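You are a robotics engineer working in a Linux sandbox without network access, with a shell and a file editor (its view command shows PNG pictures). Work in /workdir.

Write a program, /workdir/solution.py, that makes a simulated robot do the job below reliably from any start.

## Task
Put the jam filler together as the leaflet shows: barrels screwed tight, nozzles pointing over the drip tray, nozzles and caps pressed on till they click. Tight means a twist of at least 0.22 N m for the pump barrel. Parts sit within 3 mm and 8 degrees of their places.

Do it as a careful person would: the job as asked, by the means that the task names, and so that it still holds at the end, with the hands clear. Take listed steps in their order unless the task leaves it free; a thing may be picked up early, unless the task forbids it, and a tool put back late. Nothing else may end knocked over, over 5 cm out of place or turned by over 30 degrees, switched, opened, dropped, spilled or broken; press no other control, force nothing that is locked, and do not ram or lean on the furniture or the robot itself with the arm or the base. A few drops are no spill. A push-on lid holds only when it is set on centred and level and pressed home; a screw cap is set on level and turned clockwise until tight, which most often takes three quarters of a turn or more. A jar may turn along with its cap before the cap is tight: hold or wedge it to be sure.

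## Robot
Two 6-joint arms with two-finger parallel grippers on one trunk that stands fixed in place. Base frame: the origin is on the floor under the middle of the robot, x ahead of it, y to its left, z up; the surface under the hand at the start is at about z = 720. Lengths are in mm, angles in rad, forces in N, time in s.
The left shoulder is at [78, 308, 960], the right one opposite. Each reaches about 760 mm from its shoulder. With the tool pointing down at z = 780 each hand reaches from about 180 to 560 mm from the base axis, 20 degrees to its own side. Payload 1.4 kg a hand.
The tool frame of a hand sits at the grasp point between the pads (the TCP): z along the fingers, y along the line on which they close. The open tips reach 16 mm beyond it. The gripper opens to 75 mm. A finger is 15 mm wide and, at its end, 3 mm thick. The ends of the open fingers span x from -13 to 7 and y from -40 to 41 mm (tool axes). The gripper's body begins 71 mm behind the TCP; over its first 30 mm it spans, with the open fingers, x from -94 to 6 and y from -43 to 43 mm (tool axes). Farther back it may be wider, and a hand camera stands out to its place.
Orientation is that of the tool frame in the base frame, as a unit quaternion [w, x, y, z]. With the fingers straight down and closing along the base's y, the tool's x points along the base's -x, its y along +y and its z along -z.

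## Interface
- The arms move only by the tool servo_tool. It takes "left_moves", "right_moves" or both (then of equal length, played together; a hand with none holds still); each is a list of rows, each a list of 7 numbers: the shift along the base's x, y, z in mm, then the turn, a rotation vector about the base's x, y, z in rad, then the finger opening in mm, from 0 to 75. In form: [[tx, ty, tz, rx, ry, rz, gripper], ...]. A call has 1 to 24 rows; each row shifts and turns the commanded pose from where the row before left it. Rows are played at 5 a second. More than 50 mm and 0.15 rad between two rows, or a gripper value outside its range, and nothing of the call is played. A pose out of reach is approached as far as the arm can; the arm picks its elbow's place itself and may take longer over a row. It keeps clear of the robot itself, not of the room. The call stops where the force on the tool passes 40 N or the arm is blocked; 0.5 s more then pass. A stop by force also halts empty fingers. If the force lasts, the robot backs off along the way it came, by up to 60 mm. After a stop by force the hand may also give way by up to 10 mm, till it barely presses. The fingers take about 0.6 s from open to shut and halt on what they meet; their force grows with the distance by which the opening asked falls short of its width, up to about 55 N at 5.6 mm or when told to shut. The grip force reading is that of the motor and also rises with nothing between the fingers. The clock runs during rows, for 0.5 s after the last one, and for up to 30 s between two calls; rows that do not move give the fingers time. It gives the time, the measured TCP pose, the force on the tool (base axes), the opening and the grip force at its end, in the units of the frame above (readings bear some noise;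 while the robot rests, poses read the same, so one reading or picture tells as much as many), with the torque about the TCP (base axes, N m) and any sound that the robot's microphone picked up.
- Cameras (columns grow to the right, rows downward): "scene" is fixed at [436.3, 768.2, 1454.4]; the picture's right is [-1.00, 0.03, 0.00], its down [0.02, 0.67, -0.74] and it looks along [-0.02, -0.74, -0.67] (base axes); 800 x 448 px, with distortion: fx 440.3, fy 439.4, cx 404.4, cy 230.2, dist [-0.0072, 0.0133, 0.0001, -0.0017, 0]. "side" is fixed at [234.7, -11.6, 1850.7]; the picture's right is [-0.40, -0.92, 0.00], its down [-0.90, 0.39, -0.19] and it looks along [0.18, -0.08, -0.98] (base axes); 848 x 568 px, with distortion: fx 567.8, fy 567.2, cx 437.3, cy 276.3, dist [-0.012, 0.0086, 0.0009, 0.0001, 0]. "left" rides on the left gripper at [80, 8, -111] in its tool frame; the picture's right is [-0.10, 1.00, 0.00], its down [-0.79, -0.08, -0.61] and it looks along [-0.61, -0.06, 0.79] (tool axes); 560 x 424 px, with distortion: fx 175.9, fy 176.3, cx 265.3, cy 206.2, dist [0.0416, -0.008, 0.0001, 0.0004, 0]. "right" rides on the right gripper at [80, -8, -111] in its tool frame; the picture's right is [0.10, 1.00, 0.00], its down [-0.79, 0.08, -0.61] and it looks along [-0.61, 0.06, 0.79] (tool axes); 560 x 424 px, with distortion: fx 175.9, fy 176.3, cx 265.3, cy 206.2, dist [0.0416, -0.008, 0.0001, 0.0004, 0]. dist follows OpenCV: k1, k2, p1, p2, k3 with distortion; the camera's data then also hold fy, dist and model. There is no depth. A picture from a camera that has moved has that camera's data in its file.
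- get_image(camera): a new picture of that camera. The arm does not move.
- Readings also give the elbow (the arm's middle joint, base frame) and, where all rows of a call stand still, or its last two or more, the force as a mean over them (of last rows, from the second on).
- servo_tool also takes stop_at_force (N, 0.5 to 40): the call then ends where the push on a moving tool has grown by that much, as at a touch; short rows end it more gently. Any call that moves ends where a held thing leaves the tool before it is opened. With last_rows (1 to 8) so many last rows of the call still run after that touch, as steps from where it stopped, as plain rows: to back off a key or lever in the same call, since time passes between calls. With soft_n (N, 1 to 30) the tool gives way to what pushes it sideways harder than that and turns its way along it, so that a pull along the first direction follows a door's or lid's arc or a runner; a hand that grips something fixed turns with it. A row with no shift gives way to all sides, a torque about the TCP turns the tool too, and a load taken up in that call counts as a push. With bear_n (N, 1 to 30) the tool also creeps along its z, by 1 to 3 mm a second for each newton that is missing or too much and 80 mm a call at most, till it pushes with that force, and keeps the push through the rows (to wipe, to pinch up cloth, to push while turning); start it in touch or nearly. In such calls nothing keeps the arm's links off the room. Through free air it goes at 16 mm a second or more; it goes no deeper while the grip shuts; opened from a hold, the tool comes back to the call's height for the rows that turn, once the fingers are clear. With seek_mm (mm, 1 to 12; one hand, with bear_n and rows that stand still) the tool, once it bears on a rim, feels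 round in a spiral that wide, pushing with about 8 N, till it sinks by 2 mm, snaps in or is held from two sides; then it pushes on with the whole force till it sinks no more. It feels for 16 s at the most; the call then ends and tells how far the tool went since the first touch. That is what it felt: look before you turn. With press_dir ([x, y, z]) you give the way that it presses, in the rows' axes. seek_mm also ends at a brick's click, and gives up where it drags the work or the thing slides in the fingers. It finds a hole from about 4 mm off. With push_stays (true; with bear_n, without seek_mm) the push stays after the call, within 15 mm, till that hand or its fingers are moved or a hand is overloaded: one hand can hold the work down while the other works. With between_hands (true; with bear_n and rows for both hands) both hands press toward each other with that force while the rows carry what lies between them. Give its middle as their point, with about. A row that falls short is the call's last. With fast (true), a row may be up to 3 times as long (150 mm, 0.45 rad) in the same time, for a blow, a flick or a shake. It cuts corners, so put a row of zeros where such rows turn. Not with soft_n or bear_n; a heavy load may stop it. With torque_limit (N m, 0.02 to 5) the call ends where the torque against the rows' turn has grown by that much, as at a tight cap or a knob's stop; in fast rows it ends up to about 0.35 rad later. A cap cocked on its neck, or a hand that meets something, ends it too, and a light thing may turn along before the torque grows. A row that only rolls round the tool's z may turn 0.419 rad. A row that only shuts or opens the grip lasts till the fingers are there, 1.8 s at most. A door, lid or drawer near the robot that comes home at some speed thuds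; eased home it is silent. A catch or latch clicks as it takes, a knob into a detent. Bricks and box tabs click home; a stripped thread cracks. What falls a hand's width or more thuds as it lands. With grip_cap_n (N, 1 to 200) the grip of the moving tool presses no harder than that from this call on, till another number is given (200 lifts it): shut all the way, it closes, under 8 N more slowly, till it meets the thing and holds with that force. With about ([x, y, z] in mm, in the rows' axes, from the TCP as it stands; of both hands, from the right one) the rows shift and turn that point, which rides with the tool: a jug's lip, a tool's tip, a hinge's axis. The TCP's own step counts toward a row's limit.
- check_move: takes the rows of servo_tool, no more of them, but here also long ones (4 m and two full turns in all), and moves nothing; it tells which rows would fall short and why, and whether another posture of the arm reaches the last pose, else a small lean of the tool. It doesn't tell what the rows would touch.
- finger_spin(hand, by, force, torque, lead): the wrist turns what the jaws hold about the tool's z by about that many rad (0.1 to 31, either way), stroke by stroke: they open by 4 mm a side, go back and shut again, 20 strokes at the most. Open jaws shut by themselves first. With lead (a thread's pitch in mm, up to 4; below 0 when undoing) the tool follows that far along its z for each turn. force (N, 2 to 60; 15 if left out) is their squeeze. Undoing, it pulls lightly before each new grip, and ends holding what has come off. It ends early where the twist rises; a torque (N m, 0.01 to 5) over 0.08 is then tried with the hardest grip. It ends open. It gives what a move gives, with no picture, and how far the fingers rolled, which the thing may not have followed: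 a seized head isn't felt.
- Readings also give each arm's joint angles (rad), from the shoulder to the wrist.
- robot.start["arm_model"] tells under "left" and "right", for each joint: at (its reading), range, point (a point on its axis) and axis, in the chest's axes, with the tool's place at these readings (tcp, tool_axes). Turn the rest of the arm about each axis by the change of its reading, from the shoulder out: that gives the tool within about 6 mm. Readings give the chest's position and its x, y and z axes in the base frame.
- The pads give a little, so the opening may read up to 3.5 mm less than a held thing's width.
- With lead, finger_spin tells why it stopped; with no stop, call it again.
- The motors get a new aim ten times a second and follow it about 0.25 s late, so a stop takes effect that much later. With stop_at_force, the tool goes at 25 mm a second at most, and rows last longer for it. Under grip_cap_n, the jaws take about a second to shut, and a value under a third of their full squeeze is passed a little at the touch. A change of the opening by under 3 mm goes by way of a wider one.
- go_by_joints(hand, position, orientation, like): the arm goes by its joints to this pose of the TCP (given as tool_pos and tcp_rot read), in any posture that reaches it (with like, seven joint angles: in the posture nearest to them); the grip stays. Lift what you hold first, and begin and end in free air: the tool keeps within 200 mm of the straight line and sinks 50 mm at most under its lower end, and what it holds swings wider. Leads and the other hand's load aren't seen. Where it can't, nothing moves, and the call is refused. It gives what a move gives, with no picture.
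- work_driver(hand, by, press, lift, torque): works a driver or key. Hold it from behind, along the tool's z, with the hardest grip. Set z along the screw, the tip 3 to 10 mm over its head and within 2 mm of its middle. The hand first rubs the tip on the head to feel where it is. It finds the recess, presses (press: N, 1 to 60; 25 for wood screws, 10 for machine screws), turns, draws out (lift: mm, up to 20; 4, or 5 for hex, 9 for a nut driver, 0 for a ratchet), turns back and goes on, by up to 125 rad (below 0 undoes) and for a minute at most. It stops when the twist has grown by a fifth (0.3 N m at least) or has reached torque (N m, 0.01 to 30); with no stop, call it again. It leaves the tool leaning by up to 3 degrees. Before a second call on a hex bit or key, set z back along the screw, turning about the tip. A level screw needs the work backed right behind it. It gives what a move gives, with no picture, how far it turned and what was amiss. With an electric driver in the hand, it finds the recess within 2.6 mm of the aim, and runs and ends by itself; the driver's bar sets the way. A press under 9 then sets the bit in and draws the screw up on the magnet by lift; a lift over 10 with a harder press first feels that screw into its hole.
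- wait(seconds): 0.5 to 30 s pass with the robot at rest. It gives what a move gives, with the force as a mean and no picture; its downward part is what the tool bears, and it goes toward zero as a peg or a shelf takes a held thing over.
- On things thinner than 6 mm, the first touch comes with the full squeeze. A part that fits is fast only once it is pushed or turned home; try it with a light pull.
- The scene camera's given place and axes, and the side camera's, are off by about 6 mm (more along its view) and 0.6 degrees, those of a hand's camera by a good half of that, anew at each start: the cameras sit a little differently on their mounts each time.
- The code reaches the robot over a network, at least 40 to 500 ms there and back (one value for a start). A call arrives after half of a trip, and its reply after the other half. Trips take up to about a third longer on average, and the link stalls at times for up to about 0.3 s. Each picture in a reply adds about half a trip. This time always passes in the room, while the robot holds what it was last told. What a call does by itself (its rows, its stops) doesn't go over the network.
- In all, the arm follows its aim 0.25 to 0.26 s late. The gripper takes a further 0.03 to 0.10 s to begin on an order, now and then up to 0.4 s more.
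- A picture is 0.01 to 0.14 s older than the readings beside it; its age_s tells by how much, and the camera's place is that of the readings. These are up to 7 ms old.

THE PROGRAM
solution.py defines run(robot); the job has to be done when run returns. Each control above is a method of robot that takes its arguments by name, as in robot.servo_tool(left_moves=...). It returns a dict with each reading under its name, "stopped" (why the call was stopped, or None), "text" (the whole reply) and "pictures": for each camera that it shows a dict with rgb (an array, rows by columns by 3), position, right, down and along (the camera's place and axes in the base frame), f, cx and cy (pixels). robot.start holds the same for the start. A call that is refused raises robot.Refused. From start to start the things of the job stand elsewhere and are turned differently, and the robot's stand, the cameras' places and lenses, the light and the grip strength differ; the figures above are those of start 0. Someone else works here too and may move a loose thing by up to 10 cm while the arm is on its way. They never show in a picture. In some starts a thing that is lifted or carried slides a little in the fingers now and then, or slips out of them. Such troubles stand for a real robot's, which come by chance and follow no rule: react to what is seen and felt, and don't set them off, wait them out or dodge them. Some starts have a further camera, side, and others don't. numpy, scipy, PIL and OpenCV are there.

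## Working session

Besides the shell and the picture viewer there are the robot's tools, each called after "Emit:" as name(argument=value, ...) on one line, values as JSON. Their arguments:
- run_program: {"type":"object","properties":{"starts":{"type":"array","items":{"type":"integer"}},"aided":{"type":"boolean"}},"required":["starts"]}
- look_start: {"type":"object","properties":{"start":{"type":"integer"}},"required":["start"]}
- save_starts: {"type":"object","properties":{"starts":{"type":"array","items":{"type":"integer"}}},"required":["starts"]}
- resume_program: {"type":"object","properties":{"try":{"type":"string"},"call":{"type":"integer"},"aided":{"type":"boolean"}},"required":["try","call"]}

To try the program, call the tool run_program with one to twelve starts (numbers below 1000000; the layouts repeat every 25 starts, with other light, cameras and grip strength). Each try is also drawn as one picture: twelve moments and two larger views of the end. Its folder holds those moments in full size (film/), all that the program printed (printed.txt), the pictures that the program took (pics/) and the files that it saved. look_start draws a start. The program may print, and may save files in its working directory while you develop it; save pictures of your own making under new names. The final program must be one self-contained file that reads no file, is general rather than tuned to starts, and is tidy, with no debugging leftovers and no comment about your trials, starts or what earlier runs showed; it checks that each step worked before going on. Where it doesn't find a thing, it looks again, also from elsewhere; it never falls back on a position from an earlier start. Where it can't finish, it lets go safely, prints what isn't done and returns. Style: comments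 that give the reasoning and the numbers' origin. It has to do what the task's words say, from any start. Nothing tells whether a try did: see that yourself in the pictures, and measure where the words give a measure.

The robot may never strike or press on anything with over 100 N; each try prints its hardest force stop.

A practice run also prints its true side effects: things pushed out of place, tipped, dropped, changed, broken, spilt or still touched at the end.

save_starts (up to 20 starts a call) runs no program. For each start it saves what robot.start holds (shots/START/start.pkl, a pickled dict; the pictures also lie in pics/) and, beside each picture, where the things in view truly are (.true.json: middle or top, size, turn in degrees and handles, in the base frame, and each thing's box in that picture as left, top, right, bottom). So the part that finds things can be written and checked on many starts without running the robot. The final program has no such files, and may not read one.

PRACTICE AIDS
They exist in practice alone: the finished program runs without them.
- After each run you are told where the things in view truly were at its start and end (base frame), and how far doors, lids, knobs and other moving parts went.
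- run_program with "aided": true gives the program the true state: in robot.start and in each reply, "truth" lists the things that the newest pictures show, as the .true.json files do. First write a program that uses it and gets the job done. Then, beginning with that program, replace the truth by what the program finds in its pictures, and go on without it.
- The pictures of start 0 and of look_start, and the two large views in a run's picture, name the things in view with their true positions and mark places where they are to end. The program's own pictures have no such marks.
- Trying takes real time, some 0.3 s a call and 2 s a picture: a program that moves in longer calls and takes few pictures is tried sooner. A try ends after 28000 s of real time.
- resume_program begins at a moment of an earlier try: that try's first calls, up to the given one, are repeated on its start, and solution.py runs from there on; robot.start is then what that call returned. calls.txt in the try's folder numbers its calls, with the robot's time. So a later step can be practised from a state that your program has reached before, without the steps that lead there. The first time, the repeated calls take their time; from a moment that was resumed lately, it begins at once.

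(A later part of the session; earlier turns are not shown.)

```bash
cd /workdir; wc -l src/*.py; cat src/m1_kin.py src/m2_shapes.py
```

```text
   145 src/m1_kin.py
   313 src/m2_shapes.py
   485 src/m3_world.py
   137 src/m4_find.py
   245 src/m5_plan.py
   171 src/m6_arms.py
   242 src/m7_sight.py
   380 src/m8_job.py
  2118 total
import cv2
import numpy as np
from scipy.spatial.transform import Rotation

HANDS = ("left", "right")
UP = np.array([0.0, 0.0, 1.0])
TABLE = 720.0                       # height of the work surface, from the task


# --------------------------------------------------------------------------
# Rigid motions, as 4 x 4 matrices (stacks of them where that saves loops)
# --------------------------------------------------------------------------

def turn(axis, angle):
    """Rotation about the x (0), y (1) or z (2) axis."""
    angle = np.asarray(angle, float)
    i, j = (axis + 1) % 3, (axis + 2) % 3
    out = np.zeros(angle.shape + (4, 4))
    out[..., axis, axis] = out[..., 3, 3] = 1
    out[..., i, i] = out[..., j, j] = np.cos(angle)
    out[..., j, i] = np.sin(angle)
    out[..., i, j] = -np.sin(angle)
    return out


def shift(x, y=None, z=None):
    v = np.asarray(x, float) if y is None else np.stack(np.broadcast_arrays(x, y, z), -1)
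    out = np.zeros(v.shape[:-1] + (4, 4)) + np.eye(4)
    out[..., :3, 3] = v
    return out


def motion(step):
    """The motion of a shift (3 numbers) and a rotation vector (3 more)."""
    out = shift(step[:3])
    out[:3, :3] = cv2.Rodrigues(np.array(step[3:6], float))[0]
    return out


def between(a, b):
    """Shift and rotation vector, in the outer frame's axes, that take pose a to pose b."""
    spin = Rotation.from_matrix(b[..., :3, :3] @ np.swapaxes(a[..., :3, :3], -1, -2))
    return np.concatenate([b[..., :3, 3] - a[..., :3, 3], spin.as_rotvec()], -1)


def stepped(pose, step):
    """The pose shifted, and turned about its own origin, in the outer frame's axes."""
    out = pose.copy()
    out[:3, :3] = motion(step)[:3, :3] @ pose[:3, :3]
    out[:3, 3] += step[:3]
    return out


def inv(pose):
    return np.linalg.inv(pose)


def apply(pose, points):
    return np.asarray(points, float) @ np.swapaxes(pose[..., :3, :3], -1, -2) + (
        pose[:3, 3] if pose.ndim == 2 else pose[..., None, :3, 3])


def yaw_of(pose):
    return np.arctan2(pose[..., 1, 0], pose[..., 0, 0])


def lean_of(pose):
    return float(np.arccos(np.clip(pose[2, 2], -1, 1)))


def wrap(angle):
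    return (angle + np.pi) % (2 * np.pi) - np.pi


def norm(v):
    return np.linalg.norm(v, axis=-1)


DOWN = np.diag([-1.0, 1.0, -1.0, 1.0])


def tool(heading, tilt):
    """Fingers leaning by tilt from straight down toward heading; they close on a level line."""
    return turn(2, heading) @ turn(1, -np.asarray(tilt)) @ DOWN


# --------------------------------------------------------------------------
# Arm kinematics. The lengths and joint ranges are those of robot.start["arm_model"].
# --------------------------------------------------------------------------

SIDE = {"left": 1.0, "right": -1.0}
UPPER, FORE, WRIST = 264.0, (245.0, 60.0), 74.0
WRIST_TO_TCP = np.array([44.0, 0.0, 166.3])
JOINT_LOW = np.array([-2.583, -1.536, 0.035, -1.536, 0.035, -2.059])
JOINT_HIGH = np.array([3.019, 2.059, 3.054, 1.536, 3.107, 2.059])
JOINT_AXES = (2, 1, 1, 1, 0, 2)


def shoulder(hand):
    return np.array([60.0, 300.0 * SIDE[hand], 960.0])


def chain(hand, q):
    """The frames of the six joints, and last that of the tool."""
    s, q = SIDE[hand], np.asarray(q, float)
    steps = ((shoulder(hand), -s * q[..., 0]), ((20, 0, 0), q[..., 1]),
             ((0, 0, UPPER), q[..., 2] - np.pi / 2), ((FORE[0], 0, FORE[1]), q[..., 3] - np.pi / 2),
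             ((0, 0, -WRIST), s * (q[..., 4] - np.pi / 2)), ((0, 0, 0), s * q[..., 5]))
    frames = [np.eye(4)]
    for axis, (offset, angle) in zip(JOINT_AXES, steps):
        frames.append(frames[-1] @ shift(offset) @ turn(axis, angle))
    return frames[1:] + [frames[-1] @ DOWN @ shift(WRIST_TO_TCP)]


def forward(hand, q):
    return chain(hand, q)[-1]


def joint_lines(hand, frames):
    """A point on each joint's axis, and the axis."""
    s = SIDE[hand]
    axes = [f[..., :3, a] * k for f, a, k in zip(frames, JOINT_AXES, (-s, 1, 1, 1, s, s))]
    return np.stack([f[..., :3, 3] for f in frames[:6]], -2), np.stack(axes, -2)


def inverse(hand, pose):
    """Joint angles with the elbow up, and how far (rad) they keep from every limit."""
    s = SIDE[hand]
    wrist = pose[..., :3, 3] - pose[..., :3, :3] @ WRIST_TO_TCP - shoulder(hand)
    swing = np.arctan2(wrist[..., 1], wrist[..., 0])
    m = turn(2, -swing) @ pose @ DOWN
    pitch = np.arctan2(m[..., 0, 2], m[..., 2, 2])
    u = np.hypot(wrist[..., 0], wrist[..., 1]) - 20 + WRIST * np.sin(pitch)
    z = wrist[..., 2] + WRIST * np.cos(pitch)
    fore = np.hypot(*FORE)
    cos = (u * u + z * z - UPPER ** 2 - fore ** 2) / (2 * UPPER * fore)
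    bend = np.arccos(np.clip(cos, -1, 1))
    q2 = np.arctan2(u, z) - np.arctan2(fore * np.sin(bend), UPPER + fore * np.cos(bend))
    q3 = bend + np.arctan2(FORE[1], FORE[0])
    q = np.stack([-s * swing, q2, q3, pitch - q2 - q3 + np.pi,
                  np.pi / 2 - s * np.arcsin(np.clip(m[..., 1, 2], -1, 1)),
                  s * np.arctan2(m[..., 1, 0], m[..., 1, 1])], -1)
    # A nearly straight elbow is a limit too: there small steps of the tool need large ones of the joints.
    room = np.minimum(np.minimum(q - JOINT_LOW, JOINT_HIGH - q).min(-1), bend - 0.2)
    return q, np.where(cos > 1, 0.8 - cos, room)
from m1_kin import *  #DEV
import sys  #DEV
from functools import cached_property
from scipy.spatial import ConvexHull


# --------------------------------------------------------------------------
# What the things look like. All sizes are measured from pictures of them.
# --------------------------------------------------------------------------

# For each paint, the change of colour on entering it from something grey. The three colours' rows are nearly
# at right angles to the colour itself, so shading on the part hardly shifts its edge. Steel mirrors the room,
# so any change counts there.
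RED, GREEN, BLUE, DARK, LIGHT, STEEL = range(6)
PAINTS = np.array([[0.33, -0.45, -0.47], [-0.53, 0.46, -0.50], [-0.66, -0.30, 0.42],
                   [-1 / 3] * 3, [1 / 3] * 3, [0, 0, 0]], np.float32)


def circle(r, z, n=8):
    a = np.arange(n) * 2 * np.pi / n
    return np.column_stack([r * np.cos(a), r * np.sin(a), np.full(n, z)])


class Shape:
    """Edges to look for, spots of known colour, and solids that hide things and are in the way."""

    def __init__(self, paint=STEEL):
        self.paint = paint
        self.edges = np.zeros((0, 20))
        self.tubes, self.hulls = [], []
        self.spots = np.zeros((0, 3))
        self.corners = np.zeros((0, 3))
        self.labels = []  #DEV

    def edge(self, paint, points, along, step, faces=(0, 0), radius=0.0, slope=0.0, side=0,
             trust=1.0, crease=0.0, sink=0.0):
        """Points of an edge between two faces or, with side, of the outline of a rod of that radius.

        An edge counts by trust where it is an outline. Where both its faces show it counts by crease,
        and seems sunk into the material by its rounding.
        """
        n = len(points)
        vectors = [np.broadcast_to(v, (n, 3)) for v in (points, along, *faces)]
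        numbers = [np.broadcast_to(v, n) for v in (radius, slope, side, step, paint, trust, crease, sink)]
        f = sys._getframe(1); names = []  #DEV
        while f.f_code.co_name in ("line", "rim", "flanks", "tube", "box"): names.append(f.f_code.co_name); f = f.f_back  #DEV
        self.labels += [f"{f.f_lineno}:{names[0] if names else ''} z{np.mean(np.asarray(points)[:, 2]):.0f} " + (f"r{np.ptp(np.asarray(points)[:, 0]) / 2:.0f}" if names[:1] == ["rim"] else f"r{np.mean(radius):.0f}" if side else str(np.round(faces[1])))] * n  #DEV
        self.edges = np.vstack([self.edges, np.column_stack(vectors + numbers)])

    def line(self, paint, a, b, faces, **more):
        a, b = np.array(a, float), np.array(b, float)
        n = max(2, int(norm(b - a) / 5))
        t = np.arange(1, n + 1)[:, None] / (n + 1)
        self.edge(paint, a + t * (b - a), (b - a) / norm(b - a), norm(b - a) / n, faces, **more)

    def rim(self, paint, r, z, up=1, out=1, at=(0, 0), radius=0.0, **more):
        """A level circle between a face that looks up (or down) and a wall that looks out (or in)."""
        n = int(12 + r)
        a = (np.arange(n) + 0.5) * 2 * np.pi / n
        radial = np.column_stack([np.cos(a), np.sin(a), 0 * a])
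        self.edge(paint, (r - out * radius) * radial + (*at, z - up * radius), np.cross(UP, radial),
                  2 * np.pi * r / n, (up * UP, out * radial), radius, **more)

    def flanks(self, paint, a, b, r0, r1=None, **more):
        a, b, r1 = np.array(a, float), np.array(b, float), r0 if r1 is None else r1
        length = norm(b - a)
        n = max(1, int(length / 4))
        t = np.arange(1, n + 1) / (n + 1)
        for side in (-1, 1):
            self.edge(paint, a + t[:, None] * (b - a), (b - a) / length, length / n,
                      radius=r0 + t * (r1 - r0), slope=(r1 - r0) / length, side=side, **more)

    def tube(self, paint, r, z0, z1, bore=0.0, at=(0, 0), show="top side foot", radius=0.0, **more):
        self.tubes.append((*at, bore, r, z0, z1))
        self.corners = np.vstack([self.corners] + [
            (at[0] + r * np.cos(a), at[1] + r * np.sin(a), z)
            for a in np.arange(12) * np.pi / 6 for z in (z0, z1)])
        if "top" in show:
            self.rim(paint, r, z1, at=at, radius=radius, **more)
        if "foot" in show:
            self.rim(paint, r, z0, up=-1, at=at, radius=min(radius, 1.0), **more)
        if "side" in show:
            self.flanks(paint, (*at, z0), (*at, z1), r, **more)

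    def hull(self, points):
        self.hulls.append(np.unique(ConvexHull(points).equations.round(6), axis=0))
        self.corners = np.vstack([self.corners, points])

    def box(self, paint, xs, ys, zs, show="", radius=0.0, **more):
        self.hull([(x, y, z) for x in xs for y in ys for z in zs])
        x0, x1, y0, y1 = xs[0] + radius, xs[1] - radius, ys[0] + radius, ys[1] - radius
        sides = (((x0, y0), (x1, y0), (0, -1, 0)), ((x0, y1), (x1, y1), (0, 1, 0)),
                 ((x0, y0), (x0, y1), (-1, 0, 0)), ((x1, y0), (x1, y1), (1, 0, 0)))
        for name, z, face in (("top", zs[1] - radius, UP), ("foot", zs[0] + radius, -UP)):
            for a, b, normal in sides if name in show else ():
                self.line(paint, (*a, z), (*b, z), (face, np.array(normal)), radius=radius, **more)

    @cached_property
    def ball(self):
        """The middle and radius of a ball round the solids."""
        middle = (self.corners.min(0) + self.corners.max(0)) / 2
        return middle, norm(self.corners - middle).max() + 2

    def outline(self, eye):
        """For an eye in the shape's frame: the edge points, their tangents and outward normals,
        paints and weights, and which of them are outline rather than crease."""
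        e = self.edges
        centre, along, face1, face2 = e[:, 0:3], e[:, 3:6], e[:, 6:9], e[:, 9:12]
        radius, slope, side, _, paint, trust, crease, sink = e[:, 12:].T
        sight = eye - centre
        height = (sight * along).sum(1)
        toward = sight - height[:, None] * along
        distance = norm(toward) + 1e-9
        toward /= distance[:, None]
        across = np.cross(along, toward)
        shown = np.where(side != 0, 1, ((sight * face1).sum(1) > 0) * 1 + ((sight * face2).sum(1) > 0))
        side = np.where(side != 0, side, np.sign((across * (face1 + face2)).sum(1)))
        cos = np.clip((radius + slope * height) / distance, -1, 1)
        out = cos[:, None] * toward + (side * np.sqrt(1 - cos * cos))[:, None] * across
        both = (shown == 2)[:, None]
        points = centre + np.where(both, (radius - sink)[:, None] * (face1 + face2), radius[:, None] * out)
        return (points, along + slope[:, None] * out, np.where(both, face2 - face1, out),
                paint.astype(int), np.choose(shown, (0, trust, crease)), shown == 1)

    def hides(self, eye, points, skin=1.0):
        """Which points lie behind or inside the solids, these being thinner by skin."""
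        ray = points - eye
        ray[np.abs(ray) < 1e-9] = 1e-9
        hit = np.zeros(len(points), bool)
        flat = (ray[:, :2] ** 2).sum(1)
        for x, y, bore, r, z0, z1 in self.tubes:
            a, b = (z0 + skin - eye[2]) / ray[:, 2], (z1 - skin - eye[2]) / ray[:, 2]
            enter, leave = np.maximum(np.minimum(a, b), 0), np.minimum(np.maximum(a, b), 1)
            off = eye[:2] - (x, y)
            half = ray[:, :2] @ off
            near, first, last = (flat * t * t + 2 * half * t + off @ off
                                 for t in (np.clip(-half / flat, enter, leave), enter, leave))
            in_wall = (bore == 0) | (np.maximum(first, last) > (bore + skin) ** 2)
            hit |= (enter < leave) & (near < (r - skin) ** 2) & in_wall
        for planes in self.hulls:
            rate = ray @ planes[:, :3].T
            t = -(planes[:, :3] @ eye + planes[:, 3] + skin) / np.where(rate == 0, 1e-9, rate)
            hit |= np.where(rate < 0, t, 0).max(1).clip(0) < np.where(rate >= 0, t, 1).min(1).clip(None, 1)
        return hit

    def distance(self, points):
        """How far the points lie outside the solids (below zero: inside)."""
        gap = np.full(len(points), np.inf)
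        for x, y, bore, r, z0, z1 in self.tubes:
            rho = np.hypot(points[:, 0] - x, points[:, 1] - y)
            a = np.maximum(rho - r, bore - rho) if bore else rho - r
            b = np.maximum(points[:, 2] - z1, z0 - points[:, 2])
            gap = np.minimum(gap, np.where((a > 0) & (b > 0), np.hypot(a, b), np.maximum(a, b)))
        for planes in self.hulls:
            gap = np.minimum(gap, (points @ planes[:, :3].T + planes[:, 3]).max(1))
        return gap


# The filler's base has its origin on the table midway between the two necks, x away from the robot.
NECKS = ((0.0, 60.0), (0.0, -60.0))
NOZZLE_SOCKETS = ((-40.0, 22.0), (-40.0, -22.0))
HOPPER_SOCKET = (72.0, 0.0)
# The rack has its origin under the hopper.
NOZZLE_HOLDERS = ((-75.0, 55.0), (-75.0, -55.0))


def part_shapes():
    shapes = {}

    s = shapes["base"] = Shape(LIGHT)
    s.box(LIGHT, (-123.3, 108.5), (-99.5, 99.5), (0, 11.5), "top", radius=1, trust=0.3)
    s.box(LIGHT, (-57, 100), (-87.7, 87.7), (14, 44), "top", radius=2, crease=0.3, sink=1.2)
    for places, r, bore, top in ((NECKS, 16.5, 12.3, 66), (NOZZLE_SOCKETS, 10.6, 6.1, 58.3),
                                 ((HOPPER_SOCKET,), 22.3, 17, 64)):
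        for at in places:
            s.tube(STEEL, r, 44, top, bore, at, "top side", trust=0.25)
            s.rim(LIGHT, bore, top, out=-1, at=at, crease=0.7, sink=0.65)
    for y in (-60, 60):
        s.box(LIGHT, (-106, -71), (y - 3, y + 3), (14, 16.8), "top", trust=0.6)
    for x in (-118.5, -59):
        s.box(LIGHT, (x - 2.8, x + 2.8), (-29.5, 29.5), (14, 17), "top", trust=0.6)

    # What stands round the base and is only to be kept clear of: the walls, the leaflet, a tray of tarts.
    s = shapes["room"] = Shape()
    s.box(STEEL, (-600, 600), (-700, -620), (0, 900))
    s.box(STEEL, (470, 600), (-700, 900), (0, 900))
    s.hull([(x, y, z) for y in (-225, 250) for x, z in ((205, 0), (340, 265), (400, 265), (400, 0))])
    s.box(STEEL, (-250, 200), (590, 800), (0, 35))

    s = shapes["rack"] = Shape(RED)         # it is told by the nozzles that stand in it
    s.spots = np.array([(x + a, y + b, 34.0) for x, y in NOZZLE_HOLDERS for a in (-4, 4) for b in (-4, 4)])
    s.box(DARK, (-99.3, 40.3), (-85.8, 85.8), (-0.8, 6), "top foot", trust=0.4)
    s.tube(DARK, 21.6, 6, 30, show="")
    for at in NOZZLE_HOLDERS:
        s.tube(DARK, 10, 6, 22, at=at, show="")

    s = shapes["tray"] = Shape(DARK)
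    s.box(DARK, (-52, 52), (-22.8, 22.8), (0, 3), "foot")
    for sign in (-1, 1):
        s.box(DARK, sorted((52.5 * sign, 55 * sign)), (-25, 25), (2, 18))
        s.box(DARK, (-55, 55), sorted((22.5 * sign, 25 * sign)), (2, 18))
        s.line(DARK, (55 * sign, -22, 18), (55 * sign, 22, 18), (UP, (sign, 0, 0)))
        s.line(DARK, (-52, 25 * sign, 18), (52, 25 * sign, 18), (UP, (0, sign, 0)))
    s.spots = np.array([(x, y, 10.0) for x in (-45, -15, 15, 45) for y in (-16, 16)])

    s = shapes["nozzle"] = Shape(RED)
    s.tube(STEEL, 5, 0, 13, show="")
    s.tube(RED, 10.2, 13, 34)
    s.box(STEEL, (-63.5, -10), (-3.5, 3.5), (20.5, 27.5))
    s.flanks(STEEL, (-12, 0, 24), (-57, 0, 24), 3.7)
    s.spots = circle(5, 24, 5)

    s = shapes["valve"] = Shape(GREEN)
    s.tube(GREEN, 11.3, 0.3, 10, radius=0.7)
    s.tube(GREEN, 6.6, 10, 20, show="top side", radius=0.7)
    s.spots = circle(6, 7, 5)

    s = shapes["ring"] = Shape(RED)
    s.tube(RED, 22.8, 0, 8, 17.3, radius=1)
    s.rim(RED, 17.2, 8, out=-1, radius=1)
    s.rim(RED, 17.2, 0, up=-1, out=-1, radius=1)
    s.spots = circle(20, 4, 10)

    s = shapes["barrel"] = Shape()
    s.tube(STEEL, 23.2, 0, 17, 17, show="side foot", trust=0.4)
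    s.rim(DARK, 22.6, 17.9, trust=0, crease=0.6)
    s.tube(STEEL, 20.8, 17, 70, 17, show="side")
    s.rim(STEEL, 20.8, 70, trust=0.4)
    s.rim(LIGHT, 17.4, 70, out=-1, crease=1, sink=0.65)

    s = shapes["piston"] = Shape(BLUE)
    s.tube(BLUE, 16.2, 0, 15.7, radius=0.7)
    s.tube(STEEL, 7, 15.5, 74.6, show="top side")
    s.tube(STEEL, 4, 74.6, 98, show="side")
    s.spots = circle(12, 7)

    s = shapes["bar"] = Shape(RED)
    s.box(STEEL, (-75, 75), (-11, 11), (0, 8), "top", crease=0.5)
    s.box(STEEL, (-75, 75), (-10.8, 10.8), (0, 8), "foot", trust=0.4)
    s.box(RED, (-29.6, 29.6), (-10.2, 10.2), (8, 24), "top foot", radius=1)
    for x in (-60, 60):
        s.rim(LIGHT, 4.8, 8.2, out=-1, at=(x, 0), crease=1)
    s.spots = np.array([(x, y, 16.0) for x in (-24, -8, 8, 24) for y in (-5, 5)])

    s = shapes["cap"] = Shape(DARK)
    s.tube(DARK, 11.3, 0, 21.5, radius=3)
    s.spots = circle(5, 11, 5)

    s = shapes["hopper"] = Shape()
    s.tube(STEEL, 16.2, 0, 18.5, show="side foot")
    s.tube(STEEL, 24, 23, 33, show="")
    s.tube(STEEL, 35, 31, 42, show="")
    s.flanks(STEEL, (0, 0, 18.5), (0, 0, 41.5), 16.2, 45)
    s.tube(STEEL, 45, 41.5, 118, 42.5, crease=0.3)

    s = shapes["follower"] = Shape(GREEN)
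    s.tube(GREEN, 40.3, 0, 4.3, show="top foot")
    s.tube(GREEN, 4.9, 4, 43, show="side", trust=0.3)
    s.tube(GREEN, 8.4, 43, 59.6, radius=1.5)
    s.spots = circle(33, 2, 12)

    s = shapes["lid"] = Shape(BLUE)
    s.tube(BLUE, 38.2, 0, 7, show="foot")
    s.tube(BLUE, 47.7, 7, 11.5, show="top foot")
    s.tube(BLUE, 9.3, 11.5, 32, show="top side", trust=0.3)
    s.spots = circle(40, 9, 12)
    return shapes


# A finger, by levels along the tool's z: (z, how far it reaches back in x, its thickness).
# Its front is flat at x = 7 and its pad lies at half the opening.
FINGER = ((16, -6, 2.5), (14, -6.7, 2.5), (-2, -20.1, 4.3), (-20, -33.5, 9), (-34, -55, 15.3), (-58, -90, 25))


def gripper_shapes():
    shapes = {}
    for sign in (-1, 1):
        s = shapes["finger", sign] = Shape(DARK)
        for levels in (FINGER[:4], FINGER[3:]):
            s.hull([(x, sign * y, z) for z, back, thick in levels
                    for x in (8.5, back - 2) for y in (-1.3, thick + 2)])
        outer = [(7, sign * y, z) for y, z in ((2.0, 14), (4.8, -4), (8.3, -18), (15.3, -34), (21.8, -50))]
        inner = [(back, 0, z) for z, back, _ in FINGER[1:4]]
        for a, b in zip(outer, outer[1:]):
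            s.line(DARK, a, b, ((1, 0, 0), (0, sign, 0.3)))
        for a, b in zip(inner, inner[1:]):
            s.line(DARK, a, b, ((0, -sign, 0), (-0.7, 0, 0.7)))
    s = shapes["palm"] = Shape(DARK)
    s.box(DARK, (-94, 9), (-48, 48), (-90, -58))
    s.tube(DARK, 32, -190, -85, at=(-44, 0), show="")
    s.flanks(DARK, (-44, 0, -88), (-44, 0, -108), 28.17)
    for sign in (-1, 1):
        s.line(DARK, (-20, sign * 36.8, -85), (-55, sign * 36.8, -85), (-UP, (0, sign, 0)))

    # The links, in the frames of their joints, only as things in the way.
    s = shapes["upper arm"] = Shape()
    s.box(STEEL, (-45, 45), (-55, 55), (-45, UPPER + 45))
    s = shapes["forearm"] = Shape()
    s.box(STEEL, (-40, FORE[0] + 35), (-45, 45), (10, 100))
    s = shapes["wrist"] = Shape()
    s.box(STEEL, (-40, 100), (-40, 40), (-WRIST - 35, 35))
    s = shapes["trunk"] = Shape()           # the slab, its post and the arms' feet, with 10 mm to spare
    s.box(STEEL, (-88, 173), (-445, 445), (785, 866))
    s.tube(STEEL, 70, 0, 1300, show="")
    for hand in HANDS:
        s.tube(STEEL, 60, 860, 1000, at=shoulder(hand)[:2], show="")
    return shapes


SHAPES = {**part_shapes(), **gripper_shapes()}
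KINDS = list(SHAPES)
FIXTURES = ("base", "rack")
ROUND = ("valve", "ring", "barrel", "piston", "cap", "hopper", "follower", "lid")
```

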